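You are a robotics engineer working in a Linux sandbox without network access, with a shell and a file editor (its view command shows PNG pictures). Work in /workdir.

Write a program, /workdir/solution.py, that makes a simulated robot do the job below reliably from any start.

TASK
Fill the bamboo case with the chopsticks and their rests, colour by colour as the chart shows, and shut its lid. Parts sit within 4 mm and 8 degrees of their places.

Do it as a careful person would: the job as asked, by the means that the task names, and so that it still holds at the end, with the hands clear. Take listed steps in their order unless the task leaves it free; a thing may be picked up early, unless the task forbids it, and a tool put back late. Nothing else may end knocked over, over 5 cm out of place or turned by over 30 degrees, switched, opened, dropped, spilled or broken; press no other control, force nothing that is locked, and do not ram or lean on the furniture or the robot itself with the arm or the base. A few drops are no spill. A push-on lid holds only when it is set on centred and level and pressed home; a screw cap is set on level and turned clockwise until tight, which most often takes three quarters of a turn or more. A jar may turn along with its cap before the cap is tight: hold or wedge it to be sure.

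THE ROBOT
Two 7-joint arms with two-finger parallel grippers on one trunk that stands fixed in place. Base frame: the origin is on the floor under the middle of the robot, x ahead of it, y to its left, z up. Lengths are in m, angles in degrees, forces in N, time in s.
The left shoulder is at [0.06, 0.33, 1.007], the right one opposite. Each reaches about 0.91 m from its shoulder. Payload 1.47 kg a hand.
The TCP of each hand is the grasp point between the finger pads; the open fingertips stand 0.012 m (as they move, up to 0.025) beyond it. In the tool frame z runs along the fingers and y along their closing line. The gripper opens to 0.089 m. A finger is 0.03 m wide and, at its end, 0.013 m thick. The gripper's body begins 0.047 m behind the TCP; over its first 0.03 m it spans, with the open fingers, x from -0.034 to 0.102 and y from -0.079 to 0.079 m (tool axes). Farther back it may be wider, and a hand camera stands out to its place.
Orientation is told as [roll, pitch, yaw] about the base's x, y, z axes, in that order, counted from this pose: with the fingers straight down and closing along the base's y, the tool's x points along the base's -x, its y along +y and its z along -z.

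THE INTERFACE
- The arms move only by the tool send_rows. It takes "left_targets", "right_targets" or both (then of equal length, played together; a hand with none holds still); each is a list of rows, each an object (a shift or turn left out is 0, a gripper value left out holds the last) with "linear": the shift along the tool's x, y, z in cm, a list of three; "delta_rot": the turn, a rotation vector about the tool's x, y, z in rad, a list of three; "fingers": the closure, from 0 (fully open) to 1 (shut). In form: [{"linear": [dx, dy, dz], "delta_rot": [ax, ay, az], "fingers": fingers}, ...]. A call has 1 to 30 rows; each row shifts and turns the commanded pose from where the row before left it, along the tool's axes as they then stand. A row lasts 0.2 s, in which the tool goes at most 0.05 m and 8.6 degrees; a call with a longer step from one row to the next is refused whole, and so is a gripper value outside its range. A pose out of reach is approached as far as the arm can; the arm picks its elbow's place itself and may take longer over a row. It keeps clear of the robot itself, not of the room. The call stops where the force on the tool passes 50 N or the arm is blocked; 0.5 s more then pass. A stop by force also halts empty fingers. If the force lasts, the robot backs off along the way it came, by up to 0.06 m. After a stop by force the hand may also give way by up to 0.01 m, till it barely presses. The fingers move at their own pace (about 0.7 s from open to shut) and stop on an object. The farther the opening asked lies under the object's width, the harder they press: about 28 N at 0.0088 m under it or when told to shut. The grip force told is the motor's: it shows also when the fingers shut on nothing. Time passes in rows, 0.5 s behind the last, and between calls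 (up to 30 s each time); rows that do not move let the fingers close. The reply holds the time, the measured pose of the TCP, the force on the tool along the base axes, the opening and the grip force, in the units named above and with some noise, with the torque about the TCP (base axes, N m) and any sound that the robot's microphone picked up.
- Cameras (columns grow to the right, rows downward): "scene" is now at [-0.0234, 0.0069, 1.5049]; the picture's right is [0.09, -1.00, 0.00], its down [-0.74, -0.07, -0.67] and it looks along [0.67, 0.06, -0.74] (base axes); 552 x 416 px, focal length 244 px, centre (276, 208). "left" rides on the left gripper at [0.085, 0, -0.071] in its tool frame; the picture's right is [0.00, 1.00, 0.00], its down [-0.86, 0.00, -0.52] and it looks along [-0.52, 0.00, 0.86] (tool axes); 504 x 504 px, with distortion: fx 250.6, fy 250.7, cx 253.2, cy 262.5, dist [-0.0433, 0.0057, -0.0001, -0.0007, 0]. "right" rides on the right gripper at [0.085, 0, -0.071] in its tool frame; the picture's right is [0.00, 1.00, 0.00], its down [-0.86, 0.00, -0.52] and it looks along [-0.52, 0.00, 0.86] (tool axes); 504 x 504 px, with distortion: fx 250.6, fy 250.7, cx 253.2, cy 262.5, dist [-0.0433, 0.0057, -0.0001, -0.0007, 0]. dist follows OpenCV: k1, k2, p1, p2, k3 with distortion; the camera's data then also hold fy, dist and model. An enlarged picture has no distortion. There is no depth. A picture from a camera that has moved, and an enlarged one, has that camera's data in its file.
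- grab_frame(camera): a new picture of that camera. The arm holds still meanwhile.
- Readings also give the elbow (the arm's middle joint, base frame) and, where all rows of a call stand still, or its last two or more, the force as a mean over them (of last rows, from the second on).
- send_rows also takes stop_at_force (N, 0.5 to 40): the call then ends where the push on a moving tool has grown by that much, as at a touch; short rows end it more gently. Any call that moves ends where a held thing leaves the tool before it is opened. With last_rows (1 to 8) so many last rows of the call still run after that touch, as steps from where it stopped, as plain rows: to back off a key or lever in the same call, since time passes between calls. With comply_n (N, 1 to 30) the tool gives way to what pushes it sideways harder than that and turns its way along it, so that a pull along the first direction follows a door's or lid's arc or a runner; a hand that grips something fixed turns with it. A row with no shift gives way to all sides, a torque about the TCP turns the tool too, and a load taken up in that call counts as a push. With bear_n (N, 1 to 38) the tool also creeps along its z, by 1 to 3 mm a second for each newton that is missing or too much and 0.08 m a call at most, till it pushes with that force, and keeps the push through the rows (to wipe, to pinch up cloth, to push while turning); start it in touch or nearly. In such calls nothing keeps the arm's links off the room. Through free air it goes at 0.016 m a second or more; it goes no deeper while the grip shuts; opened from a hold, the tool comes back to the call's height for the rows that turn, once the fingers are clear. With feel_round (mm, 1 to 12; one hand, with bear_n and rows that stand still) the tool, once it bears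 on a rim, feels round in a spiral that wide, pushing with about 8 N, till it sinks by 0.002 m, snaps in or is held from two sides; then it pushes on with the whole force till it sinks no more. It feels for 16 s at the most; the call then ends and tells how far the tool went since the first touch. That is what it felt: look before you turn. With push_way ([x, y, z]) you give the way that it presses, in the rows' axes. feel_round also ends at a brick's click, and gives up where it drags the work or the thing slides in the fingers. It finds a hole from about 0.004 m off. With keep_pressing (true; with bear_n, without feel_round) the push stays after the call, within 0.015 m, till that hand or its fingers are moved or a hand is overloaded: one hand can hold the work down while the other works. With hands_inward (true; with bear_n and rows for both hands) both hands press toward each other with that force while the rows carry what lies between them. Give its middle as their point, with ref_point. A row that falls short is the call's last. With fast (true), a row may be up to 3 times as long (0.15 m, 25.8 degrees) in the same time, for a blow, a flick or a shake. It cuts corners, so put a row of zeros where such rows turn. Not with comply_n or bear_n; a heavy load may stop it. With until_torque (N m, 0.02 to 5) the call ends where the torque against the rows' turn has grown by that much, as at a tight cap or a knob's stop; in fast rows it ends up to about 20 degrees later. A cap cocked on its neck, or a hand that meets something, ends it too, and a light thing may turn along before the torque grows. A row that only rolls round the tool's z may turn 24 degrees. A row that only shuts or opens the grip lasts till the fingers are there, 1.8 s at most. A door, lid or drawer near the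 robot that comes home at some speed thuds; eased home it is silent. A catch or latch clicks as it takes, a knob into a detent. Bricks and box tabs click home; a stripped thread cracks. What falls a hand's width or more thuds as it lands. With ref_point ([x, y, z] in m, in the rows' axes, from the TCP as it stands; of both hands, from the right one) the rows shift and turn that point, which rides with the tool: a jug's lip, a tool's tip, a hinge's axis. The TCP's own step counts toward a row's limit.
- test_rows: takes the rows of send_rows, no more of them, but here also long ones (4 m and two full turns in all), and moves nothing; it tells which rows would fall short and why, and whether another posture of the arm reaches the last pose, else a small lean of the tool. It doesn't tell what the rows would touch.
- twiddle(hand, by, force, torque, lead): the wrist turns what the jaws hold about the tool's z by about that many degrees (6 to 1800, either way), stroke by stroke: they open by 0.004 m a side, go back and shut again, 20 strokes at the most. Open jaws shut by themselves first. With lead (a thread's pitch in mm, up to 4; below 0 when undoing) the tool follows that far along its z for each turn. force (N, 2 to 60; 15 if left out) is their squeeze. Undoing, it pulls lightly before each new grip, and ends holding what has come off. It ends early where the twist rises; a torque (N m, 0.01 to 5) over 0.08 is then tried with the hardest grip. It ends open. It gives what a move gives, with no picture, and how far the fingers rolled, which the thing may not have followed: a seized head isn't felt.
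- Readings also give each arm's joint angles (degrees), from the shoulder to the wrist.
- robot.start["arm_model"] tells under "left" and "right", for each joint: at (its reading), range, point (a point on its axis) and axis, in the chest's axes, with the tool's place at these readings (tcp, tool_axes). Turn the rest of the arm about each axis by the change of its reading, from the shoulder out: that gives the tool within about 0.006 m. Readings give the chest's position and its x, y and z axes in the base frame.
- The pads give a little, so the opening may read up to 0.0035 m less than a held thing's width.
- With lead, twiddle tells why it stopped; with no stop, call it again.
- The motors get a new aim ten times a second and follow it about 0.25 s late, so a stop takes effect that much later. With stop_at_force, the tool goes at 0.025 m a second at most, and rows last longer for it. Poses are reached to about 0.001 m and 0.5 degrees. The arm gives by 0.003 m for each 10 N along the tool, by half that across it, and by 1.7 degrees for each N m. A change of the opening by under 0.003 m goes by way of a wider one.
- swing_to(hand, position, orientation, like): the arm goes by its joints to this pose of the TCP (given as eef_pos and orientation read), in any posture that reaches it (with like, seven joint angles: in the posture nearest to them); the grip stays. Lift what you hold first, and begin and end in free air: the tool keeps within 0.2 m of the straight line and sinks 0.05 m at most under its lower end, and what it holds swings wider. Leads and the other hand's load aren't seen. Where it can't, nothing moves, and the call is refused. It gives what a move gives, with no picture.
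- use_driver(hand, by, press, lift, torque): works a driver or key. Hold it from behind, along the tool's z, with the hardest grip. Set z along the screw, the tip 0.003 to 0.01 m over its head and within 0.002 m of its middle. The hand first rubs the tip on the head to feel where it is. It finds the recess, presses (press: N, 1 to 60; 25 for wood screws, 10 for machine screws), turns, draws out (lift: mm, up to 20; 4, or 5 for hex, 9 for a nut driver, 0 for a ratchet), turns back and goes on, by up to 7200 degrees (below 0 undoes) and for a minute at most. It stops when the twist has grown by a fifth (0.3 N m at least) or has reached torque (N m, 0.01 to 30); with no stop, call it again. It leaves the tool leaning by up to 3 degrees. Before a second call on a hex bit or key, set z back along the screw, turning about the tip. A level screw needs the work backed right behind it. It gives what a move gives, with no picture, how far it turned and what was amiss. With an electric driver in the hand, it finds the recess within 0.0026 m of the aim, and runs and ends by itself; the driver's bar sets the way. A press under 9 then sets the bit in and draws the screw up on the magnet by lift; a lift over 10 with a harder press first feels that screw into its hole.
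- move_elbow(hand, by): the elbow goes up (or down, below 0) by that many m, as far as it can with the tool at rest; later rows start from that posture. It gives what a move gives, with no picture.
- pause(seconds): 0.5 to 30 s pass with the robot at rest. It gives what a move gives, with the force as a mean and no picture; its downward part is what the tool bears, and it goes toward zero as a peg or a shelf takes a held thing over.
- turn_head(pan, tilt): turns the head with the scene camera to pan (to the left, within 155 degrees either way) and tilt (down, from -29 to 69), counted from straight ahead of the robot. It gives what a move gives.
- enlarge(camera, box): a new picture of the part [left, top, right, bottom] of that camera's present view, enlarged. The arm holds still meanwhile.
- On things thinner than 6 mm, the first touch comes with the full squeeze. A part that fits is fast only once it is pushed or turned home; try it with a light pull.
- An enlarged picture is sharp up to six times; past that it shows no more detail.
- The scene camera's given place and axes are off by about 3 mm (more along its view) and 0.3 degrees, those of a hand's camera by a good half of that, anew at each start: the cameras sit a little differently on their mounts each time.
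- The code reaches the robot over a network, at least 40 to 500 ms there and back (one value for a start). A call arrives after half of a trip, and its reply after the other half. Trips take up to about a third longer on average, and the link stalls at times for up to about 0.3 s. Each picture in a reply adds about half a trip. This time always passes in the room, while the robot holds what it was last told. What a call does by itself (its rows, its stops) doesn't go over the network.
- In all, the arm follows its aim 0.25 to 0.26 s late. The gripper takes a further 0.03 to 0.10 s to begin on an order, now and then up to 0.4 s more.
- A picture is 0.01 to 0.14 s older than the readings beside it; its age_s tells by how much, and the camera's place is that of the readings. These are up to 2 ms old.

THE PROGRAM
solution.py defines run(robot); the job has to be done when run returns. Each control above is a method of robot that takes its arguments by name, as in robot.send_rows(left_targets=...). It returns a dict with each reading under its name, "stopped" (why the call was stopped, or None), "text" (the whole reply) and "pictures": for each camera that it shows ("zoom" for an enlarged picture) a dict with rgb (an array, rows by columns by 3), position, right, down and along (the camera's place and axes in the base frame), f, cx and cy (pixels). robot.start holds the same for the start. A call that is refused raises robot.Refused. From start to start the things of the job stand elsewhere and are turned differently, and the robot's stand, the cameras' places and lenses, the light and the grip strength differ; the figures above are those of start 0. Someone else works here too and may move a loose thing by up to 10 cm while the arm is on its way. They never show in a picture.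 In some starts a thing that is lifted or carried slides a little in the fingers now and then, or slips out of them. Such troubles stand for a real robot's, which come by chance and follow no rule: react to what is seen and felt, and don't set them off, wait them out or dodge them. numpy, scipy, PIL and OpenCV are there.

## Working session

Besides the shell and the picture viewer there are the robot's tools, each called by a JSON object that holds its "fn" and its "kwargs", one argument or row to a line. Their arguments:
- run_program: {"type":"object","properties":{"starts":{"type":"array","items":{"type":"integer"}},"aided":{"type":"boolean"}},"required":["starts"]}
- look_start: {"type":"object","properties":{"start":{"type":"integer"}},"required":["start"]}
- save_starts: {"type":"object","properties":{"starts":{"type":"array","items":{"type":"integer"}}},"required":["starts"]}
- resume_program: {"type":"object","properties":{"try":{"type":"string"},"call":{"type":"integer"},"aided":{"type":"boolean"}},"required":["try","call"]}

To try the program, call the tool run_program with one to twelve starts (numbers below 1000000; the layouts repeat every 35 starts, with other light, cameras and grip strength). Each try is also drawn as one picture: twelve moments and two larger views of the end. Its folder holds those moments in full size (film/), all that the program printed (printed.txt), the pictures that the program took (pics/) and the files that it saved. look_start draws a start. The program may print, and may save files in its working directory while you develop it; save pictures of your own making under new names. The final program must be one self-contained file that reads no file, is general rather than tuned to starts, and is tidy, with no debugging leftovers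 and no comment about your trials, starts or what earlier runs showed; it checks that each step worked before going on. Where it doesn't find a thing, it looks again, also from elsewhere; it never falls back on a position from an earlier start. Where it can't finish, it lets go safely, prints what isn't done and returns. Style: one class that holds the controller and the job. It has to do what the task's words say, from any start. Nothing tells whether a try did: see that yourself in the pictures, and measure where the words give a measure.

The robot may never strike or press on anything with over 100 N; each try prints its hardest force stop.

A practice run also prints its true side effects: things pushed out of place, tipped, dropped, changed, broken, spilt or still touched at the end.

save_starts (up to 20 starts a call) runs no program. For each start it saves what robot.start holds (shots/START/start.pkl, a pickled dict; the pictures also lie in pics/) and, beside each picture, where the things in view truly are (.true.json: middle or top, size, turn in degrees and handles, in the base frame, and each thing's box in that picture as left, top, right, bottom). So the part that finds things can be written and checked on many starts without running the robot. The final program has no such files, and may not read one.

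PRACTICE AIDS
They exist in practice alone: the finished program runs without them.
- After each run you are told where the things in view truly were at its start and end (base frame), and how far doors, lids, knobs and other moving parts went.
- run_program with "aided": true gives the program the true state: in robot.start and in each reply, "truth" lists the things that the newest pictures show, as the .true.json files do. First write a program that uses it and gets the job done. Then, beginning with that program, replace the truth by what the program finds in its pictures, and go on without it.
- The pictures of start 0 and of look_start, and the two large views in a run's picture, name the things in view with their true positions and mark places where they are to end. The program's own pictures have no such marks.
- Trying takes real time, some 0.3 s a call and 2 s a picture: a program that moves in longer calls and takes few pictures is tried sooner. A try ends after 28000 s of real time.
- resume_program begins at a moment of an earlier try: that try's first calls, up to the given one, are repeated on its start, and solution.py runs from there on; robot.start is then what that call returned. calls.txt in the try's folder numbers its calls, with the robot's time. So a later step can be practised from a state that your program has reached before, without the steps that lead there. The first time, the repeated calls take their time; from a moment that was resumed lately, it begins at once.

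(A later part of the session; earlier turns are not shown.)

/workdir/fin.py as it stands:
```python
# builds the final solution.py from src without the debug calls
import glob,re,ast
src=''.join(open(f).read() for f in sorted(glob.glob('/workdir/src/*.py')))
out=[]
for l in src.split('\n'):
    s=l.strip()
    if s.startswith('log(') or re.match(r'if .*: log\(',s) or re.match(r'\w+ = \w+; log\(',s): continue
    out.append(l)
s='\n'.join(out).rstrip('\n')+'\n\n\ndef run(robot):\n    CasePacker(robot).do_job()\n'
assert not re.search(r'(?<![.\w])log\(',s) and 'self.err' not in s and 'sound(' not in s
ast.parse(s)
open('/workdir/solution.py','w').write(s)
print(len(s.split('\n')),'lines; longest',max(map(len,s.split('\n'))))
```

```bash
cd /workdir && python fin.py && cat src/a_head.py src/b_motion.py
```

```text
1769 lines; longest 155
"""Packs a bamboo gift case with chopsticks and rests as its chart shows, and shuts the lid."""
from collections import Counter
from contextlib import suppress
from functools import partial, reduce
from itertools import groupby, islice, product
from types import SimpleNamespace as Record

import cv2
import numpy as np
from scipy.sparse.csgraph import dijkstra
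from scipy.spatial.distance import cdist
from scipy.spatial.transform import Rotation

MM = 0.001
UP = np.array([0.0, 0.0, 1.0])
FINGERS_DOWN = np.diag([-1.0, 1.0, -1.0])
HANDS = {"left": 1, "right": -1}
COLOURS = ("red", "yellow", "green", "blue", "black")

# The arm and its gripper.
UPPER_ARM, FOREARM, FOREARM_KINK = 0.2977, 0.3512, np.radians(12.7)
WRIST_BACK, WRIST_OFFSET = 0.2468, 0.076
FULL_OPENING, WIDE = 0.0888, 0.08
HAND_CAMERA = np.array([0.085, 0.0, -0.071])
PARKED_JOINTS, READY_JOINTS = [-40, -25, 0, 127, 0, 77, -40], [-17, 18, 0, 80, 0, 82, -17]
MOUNT_LEEWAY = (0.003,) * 3 + (0.005,) * 3
HAND_BOXES = MM * np.array([        # x, y, z ranges in tool axes: housing, plug, camera, flange
    [-34, 34, -54, 54, -155, -46], [-56, -30, -20, 20, -120, -78],
    [30, 110, -17, 17, -125, -62], [-42, 42, -50, 50, -230, -150]])

# The case, in its own axes: u from the pockets to the coloured ends, v toward the hinge, z up.
HALF_U, HALF_V, WALL, RIM, FLOOR = 0.153, 0.107, 0.006, 0.0268, 0.0055
DIVIDER_U, DIVIDER_TOP, RAILS_U, TEETH_TOP = -0.0844, 0.0248, (-0.042, 0.108), 0.024
POCKET_U, POCKET_HALF, POCKET_TOP = -0.1168, (0.0233, 0.00925), 0.0095
ROW_PITCH, PAIR_HALF, STICK_U, STICK_Z = 0.038, 0.008, 0.0328, 0.018
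HINGE_V, HINGE_Z, LID_LENGTH, LID_THICK, LID_FRAME = 0.1076, 0.0276, 0.213, 0.006, 0.02
LID_OPEN, LID_SHUT = 120.0, 2.0
CASE_BOX = np.array([[-HALF_U, -HALF_V, -1.0], [HALF_U, HALF_V, 1.0]])
CASE_BOXES = np.array(
    [[u - 0.003, u + 0.003, -HALF_V, HALF_V, 0, top] for u, top in (
        (0.003 - HALF_U, RIM), (HALF_U - 0.003, RIM), (DIVIDER_U, DIVIDER_TOP), (RAILS_U[0], TEETH_TOP), (RAILS_U[1], TEETH_TOP))]
    + [[-HALF_U, HALF_U, v - 0.003, v + 0.003, 0, RIM] for v in (0.003 - HALF_V, HALF_V - 0.003)]
    + [[u - 0.0035, u + 0.0035, -HALF_V, HALF_V, 0, POCKET_TOP] for u in (POCKET_U - 0.0268, POCKET_U + 0.0268)]
    + [[-HALF_U, DIVIDER_U, v - 0.00975, v + 0.00975, 0, POCKET_TOP] for v in ROW_PITCH * np.arange(-2.5, 3)])
LID_BOX = np.array([[-HALF_U, HALF_U, -LID_LENGTH, 0, 0, LID_THICK]])
LID_BARS = np.array([[u, u + LID_FRAME, -LID_LENGTH, 0, 0, LID_THICK] for u in (-HALF_U, HALF_U - LID_FRAME)]
                    + [[-HALF_U, HALF_U, y - LID_FRAME, y, 0, LID_THICK] for y in (0, LID_FRAME - LID_LENGTH)])

# The parts. A chopstick's x runs toward its coloured end, a rest's z toward its saddle.
STICK_HALF, BAND_START, BUTT_RADIUS, POINT_RADIUS = 0.1125, 0.0525, 0.0036, 0.0017
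REST_HALF, SADDLE, REST_ROLLS = np.array([0.022, 0.008, 0.0085]), 0.004, (0, 90, 180, 270)
RACK_RAIL, CHART_MIDDLE = 0.074, 0.115

# The ways of working.
LID_REACH, WEDGE, NOTCH, SLIDE, STICK_DIP, PATIENCE = 0.009, 52.0, 0.007, 0.038, 0.0278, 3000
POCKET_TRIES = MM * np.array([(0, 0, 0), (1.7, 0, 0), (-1.7, 0, 0), (0, 1.3, 0), (0, -1.3, 0), (3.4, 0, 0), (-3.4, 0, 0)])

# Patterns as seen from above: a colour, a stroke (x, y to x, y in mm) that has it, and strokes beside it that don't.
CASE_PATTERN = [("wood", (-140, -104, 140, -104), (-140, -140, 140, -140), (-10, -70, 80, -70)),
                ("wood", (-10, 104, 80, 104), (-10, 65, 80, 65)), ("wood", (150, -95, 150, 95), (190, -95, 190, 95)),
                ("wood", (108, -80, 108, 80), (70, -80, 70, 80)), ("wood", (-42, -80, -42, 80), (0, -80, 0, 80)),
                ("wood", (-84, -80, -84, 80), (0, -80, 0, 80)), ("wood", (-150, -95, -150, 95), (-190, -95, -190, 95))]
STICK_PATTERN = [(None, (58, 0, 106, 0), (58, 8, 106, 8), (58, -8, 106, -8)), (None, (96, 0, 108, 0), (120, 0, 130, 0)),
                 (None, (56, 0, 68, 0), (32, 0, 44, 0)), ("wood", (-100, 0, 45, 0), (-100, 8, 45, 8), (-100, -8, 45, -8))]
REST_PATTERN = [(None, (-17, side * 4, 17, side * 4), (-17, side * 18, 17, side * 18)) for side in (-1, 1)]
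REST_PATTERN += [(None, (end * 15, -4, end * 15, 4), (end * 33, -4, end * 33, 4)) for end in (-1, 1)]
DOUBTFUL = 0.7
COARSE, FINE = (0.02, 0.012, 0.008), (0.005, 0.003, 0.002, 0.001, 0.001)


def unit(v):
    v = np.asarray(v, float)
    return v / (np.linalg.norm(v, axis=-1, keepdims=True) + 1e-12)


def turn(axis, degrees):
    """The rotation about an axis, given as a vector or as one of "x", "y", "z"."""
    axis = np.eye(3)["xyz".index(axis)] if isinstance(axis, str) else unit(axis)
    return cv2.Rodrigues(axis * np.radians(degrees))[0]


def rotvec(R):
    return Rotation.from_matrix(R).as_rotvec()


def angle_between(A, B):
    return np.degrees(np.arccos(np.clip((np.trace(A.T @ B) - 1) / 2, -1, 1)))


def level_axes(direction):
    """Axes with x along the direction and z as nearly upward as that allows."""
    x = unit(direction)
    y = unit(np.cross(UP, x))
    return np.stack([x, y, np.cross(x, y)], 1)


def is_askew(part):
    """Whether it is a rest that lies on none of its long faces."""
    return part.kind == "rest" and part.pose[1][2, 2] < 0.9999


def line(a, b, step):
    a, b = np.asarray(a, float), np.asarray(b, float)
    return np.linspace(a, b, int(np.linalg.norm(b - a) / step) + 2)


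def stick_radius(x):
    return np.interp(x, [-STICK_HALF, BAND_START], [POINT_RADIUS, BUTT_RADIUS])


def fingertip(opening):
    """How far the fingertips stand beyond the TCP: they swing on 55 mm links."""
    return np.sqrt(0.055 ** 2 - (opening / 2 - 0.009) ** 2) - 0.0298


def box_distance(points, low, high):
    d = np.maximum(low - points, points - high)
    return np.linalg.norm(np.maximum(d, 0), axis=-1) + np.minimum(d.max(-1), 0)


def crosses(points, eye, boxes):
    """Whether a box stands between each point and the eye."""
    way = (eye - points)[:, None] + 1e-12
    a, b = (boxes[:, ::2] - points[:, None]) / way, (boxes[:, 1::2] - points[:, None]) / way
    enter, leave = np.minimum(a, b).max(2), np.maximum(a, b).min(2)
    return (leave > np.maximum(enter, 0) + 0.001).any(1)


def segment_distance(points, a, b):
    t = np.clip((points - a) @ (b - a) / ((b - a) @ (b - a) + 1e-12), 0, 1)
    return np.linalg.norm(points - a - t[..., None] * (b - a), axis=-1)


class CasePacker:
    """Controller and job. A pose is a pair (position, axes) in the base frame."""

    def __init__(self, robot):
        self.robot = robot
        self.reading = robot.start
        chest = np.array(robot.start["chest position"])
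        self.shoulder = {h: chest + robot.start["arm_model"][h]["point"][0] for h in HANDS}
        self.aim = {h: self.pose(h) for h in HANDS}
        self.held = dict.fromkeys(HANDS)
        self.mounts = {camera: np.zeros(6) for camera in ("scene", *HANDS)}
        self.table = None
        self.case = None
        self.lid_angle = LID_OPEN
        self.home = None
        self.far_edge = None
        self.fixtures = []
        self.vacated = []
        self.racked = []
        self.slots = []
        self.parts = [Record(number=number, kind=kind, colour=colour, pose=None, roll=0, shaken=False, in_hand=None, mirages=[], failures=Counter())
                      for number, (kind, colour) in enumerate(product(("chopstick", "chopstick", "rest"), COLOURS))]

    # ------------------------------------------------------------------ moving the arms

    def pose(self, hand):
        turned = Rotation.from_euler("xyz", self.reading[hand + "_orientation"], degrees=True)
        return np.array(self.reading[hand + "_eef_pos"]), turned.as_matrix() @ FINGERS_DOWN

    def opening(self, hand):
        return self.reading[hand + "_grip_width"]

    @staticmethod
    def rows(start, path, step, degrees):
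        """Rows that lead from the start through the poses of the path."""
        rows = []
        p, R = start
        for q, S in path:
            spin = rotvec(R.T @ S)
            count = int(max(np.linalg.norm(q - p) / step, np.degrees(np.linalg.norm(spin)) / degrees)) + 1
            for _ in range(count):
                rows.append({"linear": (100 * R.T @ (q - p) / count).tolist(), "delta_rot": (spin / count).tolist()})
                R = R @ cv2.Rodrigues(spin / count)[0]
            p, R = q, S
        return rows

    def move(self, hand, path, step=0.04, opening=None, touch=None):
        """Follows the path. Tells whether the hand came to its end."""
        rows = self.rows(self.aim[hand], path, step, 8.0) + [{"linear": [0.0, 0.0, 0.0]}]
        if opening is not None:
            rows[0]["fingers"] = float(np.clip(1 - opening / FULL_OPENING, 0, 1))
        options = {"stop_at_force": touch} if touch else {}
        for first in range(0, len(rows), 30):
            self.reading = self.robot.send_rows(**{hand + "_targets": rows[first:first + 30]}, **options)
            if self.reading["stopped"]:
                break
        (p, R), (q, S) = self.pose(hand), path[-1]
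        miss = np.linalg.norm(p - q)
        arrived = not self.reading["stopped"] and miss < 0.01 and angle_between(R, S) < 2.5
        if not arrived and not touch: log('    MOVE FAILED', hand, self.reading['stopped'], np.round(1000 * (p - q), 1), '%.1f' % angle_between(R, S), self.reading[hand + '_joint angles'], self.reading[hand + '_contact_force'])
        if sound(self.reading): log('    SOUND', sound(self.reading))
        trust = 0.5 if arrived and miss < 0.0015 else 1.0
        self.aim[hand] = q + trust * (p - q), S @ cv2.Rodrigues(trust * rotvec(S.T @ R))[0]
        return arrived

    def creep(self, hand, goal, way, touch, stages=(0.028, 0.012)):
        """Nears the goal along a line, in stages, till it touches. Gives the way still to go."""
        p, R = goal
        if all(self.move(hand, [(p + distance * way, R)], step=0.012) for distance in stages):
            self.move(hand, [goal], step=0.003, touch=touch)
        log('    creep', np.round(1000 * (self.pose(hand)[0] - p), 1), self.reading[hand + '_contact_force'], bool(self.reading['stopped']))
        return (self.pose(hand)[0] - p) @ way

    def glide(self, hand, shift, step=0.01, touch=None):
        p, R = self.aim[hand]
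        return self.move(hand, [(p + shift, R)], step=step, touch=touch)

    def set_fingers(self, hand, opening):
        closure = float(np.clip(1 - opening / FULL_OPENING, 0, 1))
        self.reading = self.robot.send_rows(**{hand + "_targets": [{"fingers": closure}]})
        return self.opening(hand)

    # ------------------------------------------------------------------ what the arms can do

    def posture(self, hand, pose, reserve=1):
        """Wrist and elbow of the arm with its elbow up, and the strain (0 is easy) of that posture.
        None where the joints can't do it, or have less left than the reserve that plans keep."""
        p, R = pose
        shoulder, z = self.shoulder[hand], R[:, 2]
        crown = p - WRIST_BACK * z
        forearm = crown - shoulder
        for i in range(3):
            inward = -unit(forearm - (forearm @ z) * z)
            wrist = crown + WRIST_OFFSET * inward
            span = np.linalg.norm(wrist - shoulder)
            if i == 0:
                stretch = span
                if stretch > 0.643 - 0.005 * reserve or stretch < 0.2:
                    return None
            along = (wrist - shoulder) / span
            above = unit(UP - along[2] * along)
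            x = min((span ** 2 + UPPER_ARM ** 2 - FOREARM ** 2) / (2 * span), UPPER_ARM)
            rise = np.sqrt(UPPER_ARM ** 2 - x ** 2)
            slope = np.arctan2(rise, span - x) + FOREARM_KINK
            forearm = np.cos(slope) * along - np.sin(slope) * above
        bend = np.degrees(np.arccos(np.clip(forearm @ z, -1, 1)))
        twist = np.degrees(np.arccos(np.clip(inward @ R[:, 0], -1, 1)))
        if bend < 15 + 3 * reserve or twist < 19 + 3 * reserve or inward @ (crown - shoulder) > 0:
            return None
        strain = max(0, stretch - 0.61) / 0.03 + max(0, 50 - twist) / 25 + max(0, 30 - bend) / 12
        return Record(crown=crown, wrist=wrist, elbow=shoulder + x * along + rise * above, strain=strain)

    def heading(self, hand, pose):
        """The tool's lean (a rotation vector) and its yaw, unwrapped so that the last joint can follow."""
        p, R = pose
        axis = np.cross(-UP, R[:, 2])
        lean = unit(axis) * np.arctan2(np.linalg.norm(axis), -R[2, 2])
        x = cv2.Rodrigues(-lean)[0] @ R[:, 0]
        reach = p - WRIST_BACK * R[:, 2] - self.shoulder[hand]
        bearing = np.degrees(np.arctan2(reach[1], reach[0]))
        return lean, bearing + (np.degrees(np.arctan2(-x[1], -x[0])) - bearing) % 360

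    def blend(self, hand, a, b):
        """Poses from a to b, turning the way that keeps the last joint off its ends."""
        (lean_a, yaw_a), (lean_b, yaw_b) = self.heading(hand, a), self.heading(hand, b)
        turning = abs(yaw_b - yaw_a) + np.degrees(np.linalg.norm(lean_b - lean_a))
        count = int(max(np.linalg.norm(b[0] - a[0]) / 0.03, turning / 7.5)) + 1
        return [(a[0] + t * (b[0] - a[0]),
                 cv2.Rodrigues(lean_a + t * (lean_b - lean_a))[0] @ turn("z", yaw_a + t * (yaw_b - yaw_a)) @ FINGERS_DOWN)
                for t in np.arange(1, count + 1) / count]

    # ------------------------------------------------------------------ what stands in the way

    def from_case(self, points):
        p, R = self.case
        return p + np.asarray(points, float) @ R.T

    def to_case(self, points):
        p, R = self.case
        return (np.asarray(points, float) - p) @ R

    def in_case(self, point):
        return box_distance(self.to_case(point), *CASE_BOX) < 0

    @staticmethod
    def lid_point(u, radius, depth, degrees):
        """A point of the lid in the case's axes; depth counts from its inner face outward."""
        c, s = np.cos(np.radians(degrees)), np.sin(np.radians(degrees))
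        return np.stack(np.broadcast_arrays(u, HINGE_V - radius * c + depth * s, HINGE_Z + radius * s + depth * c), -1)

    @staticmethod
    def balls(points, radius):
        points = np.asarray(points).reshape(-1, 3)
        return np.column_stack([points, np.broadcast_to(radius, len(points))])

    def part_balls(self, part, pose=None):
        p, R = pose or part.pose
        if part.kind == "chopstick":
            x = np.linspace(-STICK_HALF + 0.002, STICK_HALF - 0.002, 56)
            return self.balls(p + x[:, None] * R[:, 0], stick_radius(x))
        grid = np.array(list(product(np.linspace(-1, 1, 9), (-1, 0, 1), (-1, 0, 1))))
        return self.balls(p + (grid * (REST_HALF - 0.002)) @ R.T, 0.002)

    def lid_balls(self, degrees, step=0.008):
        r = LID_THICK / 2
        u, radius = np.meshgrid(line([r - HALF_U], [HALF_U - r], step), line([r], [LID_LENGTH - r], step))
        return self.balls(self.from_case(self.lid_point(u, radius, r, degrees)), r)

    def obstacles(self, without=None, lid=True):
        """Everything known on the table, as balls (x, y, z, radius)."""
        r = 0.001
        bars = [(side * (HALF_U - WALL / 2), RIM) for side in (-1, 1)]
        bars += [(DIVIDER_U, DIVIDER_TOP)] + [(u, TEETH_TOP) for u in RAILS_U]
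        edges = [line((u + e, -HALF_V, top - r), (u + e, HALF_V, top - r), 0.004) for u, top in bars for e in (-0.002, 0.002)]
        edges += [line((-HALF_U, side * v, RIM - r), (HALF_U, side * v, RIM - r), 0.004)
                  for side in (-1, 1) for v in (HALF_V - r, HALF_V - WALL + r)]
        balls = [self.balls(self.from_case(np.vstack(edges)), r)] + self.fixtures
        balls += [self.part_balls(part) for part in self.parts if part is not without and part.pose]
        return np.vstack(balls + ([self.lid_balls(self.lid_angle)] if lid else []))

    def ground(self, points):
        """The height of the table, or of the case's floor, under the points."""
        u, v, _ = self.to_case(points).T
        inside = (abs(u) < HALF_U) & (abs(v) < HALF_V)
        return self.table + np.where(inside, np.where(u < DIVIDER_U, POCKET_TOP, FLOOR), 0.0)

    @staticmethod
    def finger_distance(local, opening, solid):
        """Distances of points, given in tool axes, from the two fingers and, if solid, the gap between them."""
        tip = fingertip(opening)
        folded = np.column_stack([abs(local[:, :2]), local[:, 2]])
        thickness = 0.010 + np.clip(0.25 * (tip - local[:, 2]), 0, 0.0033)
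        high = np.column_stack(np.broadcast_arrays(0.0155, opening / 2 + thickness, tip))
        return box_distance(folded, np.array([-1, -1 if solid else opening / 2, -0.05]), high)

    def headroom(self, pose, opening):
        """How high the fingertips stand over the ground."""
        p, R = pose
        corners = p + np.array([(x, y * (opening / 2 + 0.010), fingertip(opening)) for x in (-0.0145, 0.0145) for y in (-1, 1)]) @ R.T
        return (corners[:, 2] - self.ground(corners)).min()

    def clearance(self, hand, pose, opening, balls, moving=False):
        """The least room round the fingers and, less a margin, the arm. On the move, the hand's load counts too."""
        p, R = pose
        arm = self.posture(hand, pose, reserve=0)
        if arm is None:
            return -1.0
        tip = fingertip(opening)
        room = self.headroom(pose, opening) + 0.001
        boxes = np.vstack([HAND_BOXES, [-0.014, 0.014, -opening / 2 - 0.039, opening / 2 + 0.039, -0.05, tip - 0.038]])
        low, high = boxes[:, ::2], boxes[:, 1::2]
        room = min(room, p[2] + np.minimum(low * R[2], high * R[2]).sum(1).min() - self.table - 0.012)
        local = (balls[:, :3] - p) @ R
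        near = (local[:, 0] ** 2 + local[:, 1] ** 2 < 0.17 ** 2) & (local[:, 2] < 0.1)
        if near.any():
            points, radii = local[near], balls[near, 3]
            room = min(room, (self.finger_distance(points, opening, moving) - radii).min())
            back = points[:, 2] < 0.02
            if back.any():
                room = min(room, (box_distance(points[back, None], low, high).min(1) - radii[back]).min() - 0.005)
            if moving and self.held[hand]:
                a, b, radius = self.load(self.held[hand])
                room = min(room, (segment_distance(points, a, b) - radii).min() - radius)
        tall = balls[balls[:, 2] > min(arm.crown[2], arm.wrist[2]) - 0.13]
        if len(tall):
            links = ((arm.crown, arm.crown - 0.02 * R[:, 2], 0.062), (arm.crown, arm.wrist, 0.062), (arm.wrist, arm.elbow, 0.07))
            room = min([room] + [(segment_distance(tall[:, :3], a, b) - tall[:, 3]).min() - r - 0.008 for a, b, r in links])
        return min(room, min(arm.crown[2], arm.wrist[2]) - self.table - 0.1)

    def vias(self, hand, poses, wide):
        """Poses round the given ones by which a way might lead: higher, nearer the shoulder and, if wide, aside."""
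        u, v, _ = self.case[1].T
        for p, R in poses:
            home = unit((self.shoulder[hand] - p) * [1, 1, 0])
            shifts = [pull * home for pull in (0.0, 0.07, 0.16)]
            shifts += [0.26 * home] + [size * way for size in (0.04, 0.12) for way in (u, -u, v, -v)] if wide else []
            turns = [R, poses[0][1], poses[-1][1], turn("z", self.heading(hand, (p, R))[1]) @ FINGERS_DOWN]
            for shift, way, rise, S in product(shifts, (UP, -R[:, 2]), (0.0, 0.05, 0.11, 0.19), turns):
                yield p + rise * way + shift, S

    def route(self, hand, start, goal, opening, wide=False):
        """A short and free path between two poses, or None. A load is kept well over the table."""
        def room(pose):
            return self.clearance(hand, pose, opening, balls, moving=True)

        def need(pose):
            eased = [least + 0.1 * np.linalg.norm(pose[0] - p) + 0.00005 * angle_between(pose[1], R) for (p, R), least in ends]
            return min(0.005 if wide else 0.012, *eased)

        def free(a, b):
            path = self.blend(hand, a, b)
            return all(room(pose) >= need(pose) for pose in path[2::4] + path[::4] + path[1::2])

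        balls = self.obstacles(without=self.held[hand])
        if room(goal) < -0.001:
            return None
        ends = [(pose, max(-0.004, room(pose) - 0.002)) for pose in (start, goal)]
        direct = self.blend(hand, start, goal)
        if free(start, goal):
            return direct
        nodes, corner = [start, goal], np.minimum(start[0], goal[0])
        for via in self.vias(hand, (start, direct[len(direct) // 2], goal), wide):
            fresh = all(np.linalg.norm(via[0] - q) > 0.025 or angle_between(via[1], S) > 10 for q, S in nodes)
            if fresh and via[0][2] >= corner[2] - 0.01 and room(via) >= need(via) + 0.003:
                nodes.append(via)
        places = np.array([np.r_[p, 0.1 * lean, 0.001 * yaw] for p, R in nodes for lean, yaw in [self.heading(hand, (p, R))]])
        overhang = (corner[0] - places[:, 0]).clip(0) * bool(self.held[hand])
        lengths = cdist(places, places)
        lengths += 20 * wide * lengths ** 2 + 0.02 + overhang + overhang[:, None]
        checked = set()
        lengths[0, 1] = lengths[1, 0] = np.inf
        for _ in range(1500):
            before = dijkstra(lengths, indices=1, return_predecessors=True)[1]
            if before[0] < 0:
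                break
            chain = [0]
            while chain[-1] != 1:
                chain.append(before[chain[-1]])
            for i, k in zip(chain, chain[1:]):
                if (i, k) not in checked and not free(nodes[i], nodes[k]):
                    lengths[i, k] = lengths[k, i] = np.inf
                    break
                checked.add((i, k))
            else:
                return [pose for i, k in zip(chain, chain[1:]) for pose in self.blend(hand, nodes[i], nodes[k])]
        return None if wide else self.route(hand, start, goal, opening, wide=True)

    def in_reach(self, hand, path):
        """Whether the robot expects the arm to follow the path, from the posture that it is in."""
        rows = self.rows(self.aim[hand], path[::-(len(path) // 29 + 1)][::-1], 2.0, 181.0)
        with suppress(self.robot.Refused):
            text = self.robot.test_rows(**{hand + "_targets": rows})["text"]
            if "fall short" in text: log('    OUT OF REACH', len(rows), text, self.reading[hand + '_joint angles'], '%.3f' % self.droop(hand))
            return "fall short" not in text
        return False

    def travel(self, hand, goal, opening=None):
        """Takes the hand round the obstacles to the goal, where its fingers have this opening. Tells whether it came there."""
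        if not np.allclose(goal[0], self.parking(hand)[0]):
            if not all(self.park(other) for other in HANDS if other != hand):
                return False
            if self.is_parked(hand):
                self.swing(hand, self.shoulder[hand] + [0.5, 0.15 * HANDS[hand], 0.07], READY_JOINTS)
        if opening and opening < self.opening(hand) - 0.001:
            self.set_fingers(hand, opening)
        path = self.route(hand, self.aim[hand], goal, self.opening(hand))
        if path is None: log('    NO ROUTE', hand, self.aim[hand][0], goal[0])
        if path is None or not (self.in_reach(hand, path) or self.lift_elbow(hand) and self.in_reach(hand, path)):
            return False
        if not self.move(hand, path):
            if self.reading["stopped"] and "left the tool" not in self.reading["stopped"]:
                raise InterruptedError("the %s hand bumped into something" % hand)
            return False
        if opening and opening > self.opening(hand) + 0.001:
            self.set_fingers(hand, opening)
        return True

    def parking(self, hand):
        return self.shoulder[hand] + [0.27, 0.23 * HANDS[hand], 0.04], turn("z", 180.0) @ FINGERS_DOWN

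    def is_parked(self, hand):
        return np.linalg.norm(self.aim[hand][0] - self.parking(hand)[0]) < 0.02

    def swing(self, hand, position, joints):
        """A move by the joints, high over the table, that leaves the arm in a known posture."""
        with suppress(self.robot.Refused):
            self.reading = self.robot.swing_to(hand=hand, position=position.tolist(), orientation=[0.0, 0.0, 180.0], like=joints)
            self.aim[hand] = self.pose(hand)
            log('    swung', self.reading[hand + '_joint angles'], '%.3f' % self.droop(hand), self.reading['stopped'])

    def droop(self, hand):
        """How much lower the elbow hangs than the plans take it to."""
        arm = self.posture(hand, self.aim[hand], reserve=0)
        return arm.elbow[2] - self.reading[hand + "_elbow"][2] if arm else 0.0

    def lift_elbow(self, hand):
        """Lifts the elbow if it hangs low. Tells whether it did."""
        droop = float(self.droop(hand))
        if droop > 0.02:
            with suppress(self.robot.Refused):
                self.reading = self.robot.move_elbow(hand=hand, by=droop)
                log('    elbow', '%.3f -> %.3f' % (droop, self.droop(hand)))
                return True
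        return False

    def park(self, hand):
        """Takes the empty hand to the side and brings its arm back to the easy posture. Tells whether it is there."""
        p, _ = goal = self.parking(hand)
        for _ in range(4):
            if self.is_parked(hand) or self.travel(hand, goal):
                break
            self.move(hand, [self.backed(self.aim[hand], 0.03, 0.06)], touch=15)
        strayed = abs(np.subtract(self.reading[hand + "_joint angles"], PARKED_JOINTS)).max() > 45
        if (strayed or not self.is_parked(hand)) and self.aim[hand][0][2] > p[2] - 0.02:
            self.swing(hand, p, PARKED_JOINTS)
        return self.is_parked(hand)

    def unfold(self, hand):
        """The first move: to the side, while the last joint turns toward the middle of its range."""
        (p, R), (q, S) = self.aim[hand], self.parking(hand)
        yaw = self.heading(hand, (p, R))[1]
        joint = HANDS[hand] * self.reading[hand + "_joint angles"][6]
        start = yaw + 360 * round((joint + 180 - yaw) / 360)
        path = [(p + min(1.0, 1.5 * t) * (q - p), turn("z", t * (180 - start)) @ R) for t in np.linspace(0.04, 1, 25)]
        self.move(hand, path + [(q, S)])
        self.lift_elbow(hand)
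        log('unfolded', hand, self.reading[hand + "_joint angles"], '%.3f' % self.droop(hand))

    def viewpoints(self, hand, target, distance, leans):
        """Free poses from which the hand's camera looks at the target."""
        balls, poses, (hinge, lid) = self.obstacles(), [], self.lid_pose(self.lid_angle)
        around = target + 0.06 * np.array(list(product((-1, 0, 1), (-1, 0, 1), (0.5,))))
        for (lean, bearing), yaw in product([(0, 0)] + list(product(leans, range(0, 360, 45))), range(0, 360, 30)):
            sight = turn("z", bearing) @ turn("y", lean) @ turn("z", yaw - bearing) @ FINGERS_DOWN
            R = sight @ turn("y", 21)
            eye = target - distance * sight[:, 2]
            pose = eye - R @ HAND_CAMERA, R
            arm = self.posture(hand, pose)
            if arm and arm.strain < 0.7 and self.clearance(hand, pose, WIDE, balls, moving=True) > 0.03:
                hidden = crosses((around - hinge) @ lid, (eye - hinge) @ lid, LID_BOX).mean()
                poses.append(Record(pose=pose, eye=eye, yaw=self.heading(hand, pose)[1], lean=lean, hidden=hidden))
        return [spot for spot in poses if spot.hidden < min(other.hidden for other in poses) + 0.25]
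```

```bash
cd /workdir && cat src/c_plan.py src/d_act.py
```

```text
    # ------------------------------------------------------------------ choosing grips

    @staticmethod
    def load(part):
        """The held part as a thick segment in tool axes."""
        p, R = part.in_hand
        half, radius = (STICK_HALF, BUTT_RADIUS) if part.kind == "chopstick" else (0.016, 0.012)
        return p - half * R[:, 0], p + half * R[:, 0], radius

    def grips(self, part):
        """Ways to hold the part, cheapest first: the tool's pose in the part's axes, and the width there."""
        sides, pitches = (0, 180), (0, -10, 10, -20, 20, -30, 30)
        if part.kind == "chopstick":
            grips = [self.stick_grip(part, *way) for way in product(sides, pitches, (-0.045, -0.025, 0.0, 0.025, 0.045))]
        elif is_askew(part):
            grips = [self.side_grip(*way, 0.02) for way in product(sides, range(-45, 46, 15), (0.0, -0.012, 0.012, -0.022, 0.022))]
        else:
            grips = [self.side_grip(*way) for way in product(sides, pitches, (0.0, -0.015, 0.015))]
            grips += [self.end_grip(*way) for way in product((90, -90), (0, -15, 15, -30, 30, -45, 45), (0.0, -0.005, 0.005, -0.01, 0.01))]
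        return sorted(grips, key=lambda grip: grip.cost)

    @staticmethod
    def grip(name, R, tips, width, cost):
        return Record(name=name, pose=(tips - fingertip(width) * R[:, 2], R), width=width, cost=cost)

    def stick_grip(self, part, side, pitch, spot):
        """The pads hold a tapered stick with their corners toward the butt: these have to reach under its axis."""
        R = turn("y", pitch) @ turn("z", side) @ FINGERS_DOWN
        slant, rise = abs(R[0, 2]), max(R[0, 2], 0.0)
        centre = part.pose[0] + spot * part.pose[1][:, 0]
        depth = np.clip(centre[2] - self.ground([centre])[0] - 0.0008, 0.0015, min(0.004 + 0.003 * slant + 0.02 * rise, 0.009))
        cost = (pitch / 18) ** 2 + ((spot - 0.01) / 0.045) ** 2 + 4 * (rise > 0.1 and depth - 0.0285 * rise < 0.002)
        return self.grip((side, spot), R, np.array([spot, 0, 0.014 * slant - depth]), 2 * float(stick_radius(spot)), cost)

    def side_grip(self, side, pitch, spot, width=2 * REST_HALF[1]):
        R = turn("y", pitch) @ turn("z", side) @ FINGERS_DOWN
        tips = np.array([spot - 0.012 * R[0, 2], 0, 0.014 * abs(R[0, 2]) - 0.0015])
        return self.grip((side, spot), R, tips, width, (pitch / 18) ** 2 + 400 * abs(spot))

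    def end_grip(self, side, lean, spot=0.0):
        """A grip on a rest's two ends. The fingers don't fit into a pocket that way."""
        R = turn("x", lean) @ turn("z", side) @ FINGERS_DOWN
        tips = np.array([0, spot, 0.0145 * abs(R[1, 2]) - 0.006])
        return self.grip("ends", R, tips, 2 * REST_HALF[0], 4 + (lean / 30) ** 2 + 400 * abs(spot))

    @staticmethod
    def hand_pose(part_pose, grip, roll=0.0):
        (p, R), (q, S) = part_pose, grip.pose
        R = R @ turn("x", roll)
        return p + R @ q, R @ S

    @staticmethod
    def backed(pose, distance, rise=0.0):
        return pose[0] - distance * pose[1][:, 2] + rise * UP, pose[1]

    def best_pick(self, hand, part, grip, balls):
        """The easiest way to take the part with this grip: a round stick, or a rest that lies askew, at any roll."""
        best = None
        for roll in (0, -10, 10, -20, 20, -27, 27, -34, 34, -41, 41) if part.kind == "chopstick" or is_askew(part) else (0,):
            cost = (roll / 20) ** 2
            pose = self.hand_pose(part.pose, grip, roll)
            lifted = self.backed(pose, 0.0, 0.012)
            stations = [pose, lifted, self.backed(lifted, 0.04), self.backed(pose, 0.06)]
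            arms = [self.posture(hand, station) for station in stations]
            if None in arms or (best and cost + arms[0].strain >= best.cost):
                continue
            for gap, price in ((0.010, 0.0), (0.006, 0.7), (0.0035, 2.5)):
                opening = grip.width + gap
                room = self.clearance(hand, pose, opening, balls)
                if room > 0.0008:
                    room = min([room] + [self.clearance(hand, station, opening, balls) for station in stations[1:]])
                total = cost + price + arms[0].strain + max(0, 0.003 - room) / 0.001
                if room > 0.0008 and (best is None or total < best.cost):
                    best = Record(roll=roll, opening=opening, cost=total)
                if room > 0.003:
                    break
        return best

    def best_drop(self, hand, part, grip, seat, balls):
        """The gentlest way to let the part go at its seat: its roll there, and its height over the seat."""
        stick = part.kind == "chopstick"
        rolls = (0, -7, 7, -14, 14, -21, 21, -28, 28) if stick else (0, -4, 4, -8, 8, -11, 11)
        heights = (0.001, 0.0025, 0.004, 0.0055, 0.007) if stick else (0.0,)
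        opening = grip.width + 0.0035
        best = None
        for flip, roll in product((0,) if stick else (0, 180), rolls):
            cost = (roll / (25 if stick else 4)) ** 2
            base = seat[0] + (0 if stick else REST_HALF[1] * abs(np.sin(np.radians(roll)))) * UP
            pose = self.hand_pose((base, seat[1] @ turn("z", flip)), grip, roll)
            arms = [self.posture(hand, station) for station in (pose, self.backed(pose, 0, 0.03), self.backed(pose, 0.05))]
            if None in arms:
                continue
            for height in heights:
                total = cost + arms[0].strain + height / 0.002
                if best and total >= best.cost:
                    break
                room = self.clearance(hand, self.backed(pose, 0, height), opening, balls)
                total += max(0, 0.002 - room) / 0.0005
                if room > 0.0002 and (best is None or total < best.cost):
                    best = Record(pose=(base + height * UP, seat[1] @ turn("z", flip)), roll=roll, cost=total)
        return best

    def plan_transfer(self, part, seat, picks, enough=0.0):
        """The best plan, or the first that is good enough, to take the part to the seat with one hand.
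        picks keeps what is known of the ways to take the part where it lies."""
        balls = self.obstacles(without=part)
        there = self.part_balls(part, seat)
        for other in self.parts:
            if other is not part and other.pose and cdist(there[:, :3], self.part_balls(other)[:, :3]).min() < 0.005:
                return None
        best = None
        for index, (grip, hand) in enumerate(product(self.grips(part), HANDS)):
            if best and best.cost < max(grip.cost + 0.5, enough):
                break
            if index not in picks:
                picks[index] = self.best_pick(hand, part, grip, balls)
            drop = picks[index] and self.best_drop(hand, part, grip, seat, balls)
            if drop:
                cost = grip.cost + picks[index].cost + drop.cost + 1.5 * part.failures[hand, grip.name]
                if best is None or cost < best.cost:
                    best = Record(part=part, hand=hand, grip=grip, pick=picks[index], seat=seat, drop=drop, cost=cost)
        return best

    def plan_righting(self, part):
        """A plan that takes a toppled rest by its ends and gives it most of a quarter turn toward upright."""
        p, R = part.pose
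        balls = self.obstacles(without=part)
        senses = {90: (-1,), 180: (-1, 1), 270: (1,)}[part.roll]
        for (swing, lean), sense, side, hand in product(((80, 40), (80, 25), (80, 55), (65, 20), (65, 45), (65, 5), (65, 60)),
                                                        senses, (90, -90), HANDS):
            grip, drop = self.end_grip(side, -sense * lean), Record(pose=(p + 0.004 * UP, R @ turn("x", sense * swing)), roll=0)
            pick = Record(roll=0, opening=grip.width + 0.008)
            poses = [self.backed(self.hand_pose(pose, grip), distance) for pose in (part.pose, drop.pose) for distance in (0, 0.06)]
            if all(self.posture(hand, pose) and self.clearance(hand, pose, pick.opening, balls) > 0.001 for pose in poses):
                return Record(part=part, hand=hand, grip=grip, pick=pick, seat=None, drop=drop, cost=9)
        return None

    def stopovers(self, part):
        """Free places where a part may be set down on its way."""
        empty = [slot for slot in self.slots[::-1] if not slot.part]
        places = [self.seat(slot) for slot in empty if slot.kind == part.kind and not part.roll]
        if part.kind == "rest":
            floor = [self.from_case([u, slot.v, FLOOR + REST_HALF[2]]) for slot in empty if slot.kind == "rest" for u in (0.0, 0.06)]
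            places = [(p, turn("z", yaw)) for p in self.vacated + floor for yaw in (0, 90, 45, 135)] + places
        return places + [pose for pose in self.racked if part.kind == "chopstick"]

    def plan_next(self, part, seat):
        """The next step that brings the part nearer to its seat: straight there, upright, or to a stopover."""
        def onward(picks, enough):
            return self.plan_righting(part) if part.roll else self.plan_transfer(part, seat, picks, enough)

        picks, here = {}, part.pose
        plan = None if is_askew(part) else onward(picks, 0.0)
        for stop in [] if plan else self.stopovers(part):
            first = self.plan_transfer(part, stop, picks, np.inf)
            part.pose = stop
            possible = first and onward({}, np.inf)
            part.pose = here
            if possible:
                return self.plan_transfer(part, stop, picks)
        return plan

    def plan_room(self, part, slot):
        """A small slide of the case over free table after which the part can be brought to its slot, or None."""
        p, R = here = self.case
        seated = [slot.part for slot in self.slots]
        things = np.vstack(self.fixtures + [self.part_balls(other) for other in self.parts if other.pose and other not in seated])
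        for way in (0, -1, 0), (1, -1, 0), (-1, -1, 0), (1, 0, 0), (-1, 0, 0):
            shift = self.home + SLIDE * R @ unit(way) - p
            self.place_case((p + shift, R))
            ahead = (things[:, :3] - p) @ shift > 0
            gaps = box_distance(self.to_case(things[ahead, :3]), *CASE_BOX)
            possible = np.linalg.norm(shift) > 0.01 and gaps.min(initial=1) > 0.015 and self.plan_next(part, self.seat(slot))
            self.place_case(here)
            if possible:
                return shift
        return None

    def seat(self, slot):
        place = (STICK_U, slot.v, STICK_Z) if slot.kind == "chopstick" else (POCKET_U, slot.v, FLOOR + REST_HALF[2])
        return self.from_case(place), self.case[1]

    # ------------------------------------------------------------------ taking and putting down

    def examine(self, hand, part, poses, opening=None):
        """Looks at the part from the poses and notes how it lies. Tells whether it is where it was thought to be."""
        p, R = part.pose
        pictures = [self.snap(hand) for pose in poses if pose is not None and self.travel(hand, pose, opening)][::-1]
        if not pictures:
            return False
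        if self.in_case(p) and not self.track_case(pictures[::-1]):
            self.regain_case()
            return False
        result = self.fit_part(part, pictures, part.pose, (0.007,) + FINE)
        if result.share < 0.75:
            result = max(result, self.best_stance(part, pictures, part.pose), key=lambda result: result.share)
        newest = self.match(pictures[:1], partial(self.part_outline, part), result.pose)
        log('    examine', part.colour, part.kind, '%.2f %.2f' % (result.share, newest), part.roll, np.round(1000 * (result.pose[0] - p) @ R, 1), np.round(np.degrees(rotvec(R.T @ result.pose[1])), 1), self.err(part, result.pose))
        if result.share > 0.55 and newest > 0.3:
            part.pose = result.pose
        elif not any(self.spot_part(part, some, p, 0.15, 0.65) for some in (pictures, pictures[:1])):
            part.mirages.append((p, R))
            return False
        return np.linalg.norm(part.pose[0] - p) < 0.006 and abs(part.pose[1][:, 0] @ R[:, 0]) > 0.99

    def aside(self, hand, part, hover, opening):
        """A pose beside the hover from which the part is well seen at another angle."""
        (p, R), balls = hover, self.obstacles()
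        back = -0.04 if part.kind == "chopstick" and part.pose[1][:, 0] @ R[:, 0] < 0 else 0.0
        for x, y, z in [(x, side * y, z) for y, z in ((0.06, -0.025), (0.04, -0.04), (0.06, 0.0)) for x in (back, 0.0)
                        for side in sorted((-1, 1), key=lambda side: -side * R[2, 1])] + [(-0.05, 0, -0.03), (0.04, 0, -0.04), (0, 0, -0.06)]:
            pose = p + R @ [x, y, z], R
            if self.clearance(hand, pose, opening, balls) > 0.008:
                return pose
        return None

    def holds(self, hand):
        return self.opening(hand) > 0.002

    def take(self, plan):
        """Looks closely at the part, grips it and lifts it. Tells whether the hand holds it."""
        part, hand, grip, opening = plan.part, plan.hand, plan.grip, plan.pick.opening
        hover = self.backed(self.hand_pose(part.pose, grip, plan.pick.roll), 0.05)
        part.failures[hand, grip.name] += 1
        facing = part.pose[1][:, 0]
        if is_askew(part):
            self.travel(hand, hover, opening)
        elif not self.examine(hand, part, [self.aside(hand, part, hover, opening), hover], opening):
            return False
        if part.pose[1][:, 0] @ facing < 0 or np.linalg.norm(self.aim[hand][0] - hover[0]) > 0.01:
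            return False
        pose = self.hand_pose(part.pose, grip, plan.pick.roll)
        pose = self.backed(pose, 0.0, max(0.0, 0.0003 - self.headroom(pose, grip.width)))
        short = self.creep(hand, pose, -pose[1][:, 2], touch=5)
        width = self.set_fingers(hand, 0.0) if short < 0.004 else 0.0
        log('    gripped %.4f of %.4f' % (width, grip.width), self.reading[hand + '_contact_force'])
        if abs(width - grip.width) < 0.0035 + 0.1 * grip.width and self.holds(hand):
            p, R = self.pose(hand)
            S = R.T @ part.pose[1] @ turn("x", plan.pick.roll)
            if grip.name != "ends":
                S = cv2.Rodrigues(np.cross(S[:, 0], unit(S[:, 0] * [1, 0, 1])))[0] @ S
            part.in_hand = R.T @ (part.pose[0] - p) * [1, 0, 1], S
            plan.origin, self.held[hand], part.shaken = self.aim[hand], part, True
            lifted = self.backed(self.aim[hand], 0.0, 0.012)
            self.move(hand, [lifted, self.backed(lifted, 0.02), self.backed(lifted, 0.04)], step=0.007)
            log('    lifted', self.opening(hand), self.reading[hand + '_contact_force'])
            if self.holds(hand):
                self.note_vacancy(part)
                return True
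        self.let_go(hand, opening)
        return False

    def note_vacancy(self, part):
        if not self.in_case(part.pose[0]):
            if part.kind == "rest":
                self.vacated.append(part.pose[0])
            elif self.is_racked(part):
                self.racked.append(part.pose)

    def is_racked(self, part):
        p, R = part.pose
        return part.kind == "chopstick" and abs(p[2] - self.table - STICK_Z) < 0.004 and abs(R[2, 0]) < 0.02

    def let_go(self, hand, opening):
        self.held[hand] = None
        self.set_fingers(hand, opening)
        self.move(hand, [self.backed(self.aim[hand], 0.05)], step=0.012)

    def carried(self, hand):
        """The pose of the part in this hand."""
        (p, R), (q, S) = self.pose(hand), self.held[hand].in_hand
        return p + R @ q, R @ S

    def lower_stick(self, hand, goal, height):
        """Dips the butt under the rim and draws it to the end wall, so that the point clears the divider."""
        (p, R), along = goal, self.case[1][:, 0]
        dipped = p + (self.table + STICK_DIP - height) * UP
        self.creep(hand, (dipped - 0.0015 * along, R), UP, touch=8, stages=(0.01,))
        self.move(hand, [(dipped + 0.0017 * along, R), (p + 0.0008 * along, R)], step=0.002, touch=8)
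        log('    lowered', np.round(1000 * (self.pose(hand)[0] - p) @ self.case[1], 1), self.reading[hand + '_contact_force'], bool(self.reading['stopped']))

    def lower_rest(self, hand, goal):
        """Feels round for the pocket. A rest that has slid in the fingers is in it where it goes clearly deepest."""
        def feel(offset):
            if shorts:
                self.glide(hand, 0.006 * UP)
            return self.creep(hand, (goal[0] + self.case[1] @ offset, goal[1]), UP, touch=3, stages=(0.012,))

        shorts = []
        for offset in POCKET_TRIES:
            shorts.append(feel(offset))
            if shorts[-1] < 0.002 or not self.holds(hand):
                return
            if np.ptp(shorts) > 0.003:
                break
        best = np.flatnonzero(np.array(shorts) < min(shorts) + 0.001)[0]
        if best < len(shorts) - 1:
            feel(POCKET_TRIES[best])

    def put(self, plan):
        """Carries the part to its seat and lets it go there. Tells whether it came so far."""
        part, hand, drop = plan.part, plan.hand, plan.drop
        in_case, origin, toppled = self.in_case(drop.pose[0]), part.pose, bool(part.roll) or is_askew(part)
        anchor = self.to_case(drop.pose[0]), self.case[1].T @ drop.pose[1]

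        def goal(rise=0.0):
            p, R = (self.from_case(anchor[0]), self.case[1] @ anchor[1]) if in_case else drop.pose
            R = R @ turn("x", drop.roll) @ part.in_hand[1].T
            return p - R @ part.in_hand[0] + rise * UP, R

        case_stands = True
        for _ in range(4):
            if not self.travel(hand, goal(0.03)) or not self.holds(hand):
                break
            part.pose = self.carried(hand)
            if not in_case:
                self.creep(hand, goal(), UP, touch=3, stages=(0.012,))
                break
            case_stands = self.track_case([self.snap(hand)]) or self.track_case([self.snap(hand)], FINE, 0.003)
            if not case_stands:
                break
            if np.linalg.norm(goal(0.03)[0] - self.aim[hand][0]) < 0.008:
                self.move(hand, [goal(0.022)], step=0.01)
                if part.kind == "chopstick":
                    self.lower_stick(hand, goal(), drop.pose[0][2])
                else:
                    self.lower_rest(hand, goal())
                break
        arrived = np.linalg.norm(self.pose(hand)[0] - goal()[0]) < 0.015
        if arrived:
            p, R = self.carried(hand)
            part.pose = np.r_[p[:2], (plan.seat or origin)[0][2]], level_axes(R[:, 0])
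            part.shaken = toppled or not self.holds(hand)
            self.let_go(hand, plan.grip.width + 0.0035)
        elif self.holds(hand):
            part.pose = origin
            self.put_back(plan)
        else:
            log('    SLIPPED')
            part.pose = self.held[hand] = None
            self.set_fingers(hand, plan.pick.opening)
        if not case_stands:
            self.regain_case()
        return arrived

    def put_back(self, plan):
        """Sets a part that can't be delivered down where it was taken."""
        hand, pose = plan.hand, plan.origin
        log('    PUT BACK')
        if self.travel(hand, self.backed(pose, 0.04, 0.012)):
            self.move(hand, [self.backed(pose, 0.0, 0.012), self.backed(pose, 0.0, 0.001)], step=0.01, touch=3)
            self.let_go(hand, plan.pick.opening)
        else:
            self.set_down(hand)

    def set_down(self, hand):
        """Lowers what the hand holds till it touches, and lets it go."""
        part = self.held[hand]
        if self.holds(hand):
            self.glide(hand, (self.table - self.carried(hand)[0][2]) * UP, touch=3)
        part.pose = None
        self.let_go(hand, self.opening(hand) + 0.006)

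    def slide_case(self, shift):
        """Takes the case by its front wall and draws it over the table."""
        balls = self.obstacles()
        balls = balls[~((abs(self.to_case(balls[:, :3])[:, 1] + HALF_V - WALL / 2) < 0.004) & (balls[:, 2] < self.table + RIM))]
        for u, pitch, side, hand in product((0.0, 0.03, 0.06), (0, -20, 20), (0, 180), HANDS):
            R = self.case[1] @ turn("y", pitch) @ turn("z", side) @ FINGERS_DOWN
            pose = self.from_case([u, WALL / 2 - HALF_V, RIM - 0.007]) - fingertip(WALL) * R[:, 2], R
            arms = [self.posture(hand, station) for station in (pose, (pose[0] + shift, R))]
            if None not in arms and max(arm.strain for arm in arms) < 0.5 and self.clearance(hand, pose, 0.014, balls) > 0.001:
                if not self.travel(hand, self.backed(pose, 0.05), opening=0.014):
                    continue
                if self.creep(hand, pose, -R[:, 2], touch=5) < 0.003 and self.set_fingers(hand, 0.0) > 0.002:
                    start = self.pose(hand)[0]
                    self.glide(hand, shift, step=0.004, touch=25)
                    log('    slid', np.round(1000 * (self.pose(hand)[0] - start), 1), self.reading[hand + '_contact_force'])
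                    self.place_case((self.case[0] + (self.pose(hand)[0] - start) * [1, 1, 0], self.case[1]))
                self.let_go(hand, 0.014)
                self.regain_case()
                return
```

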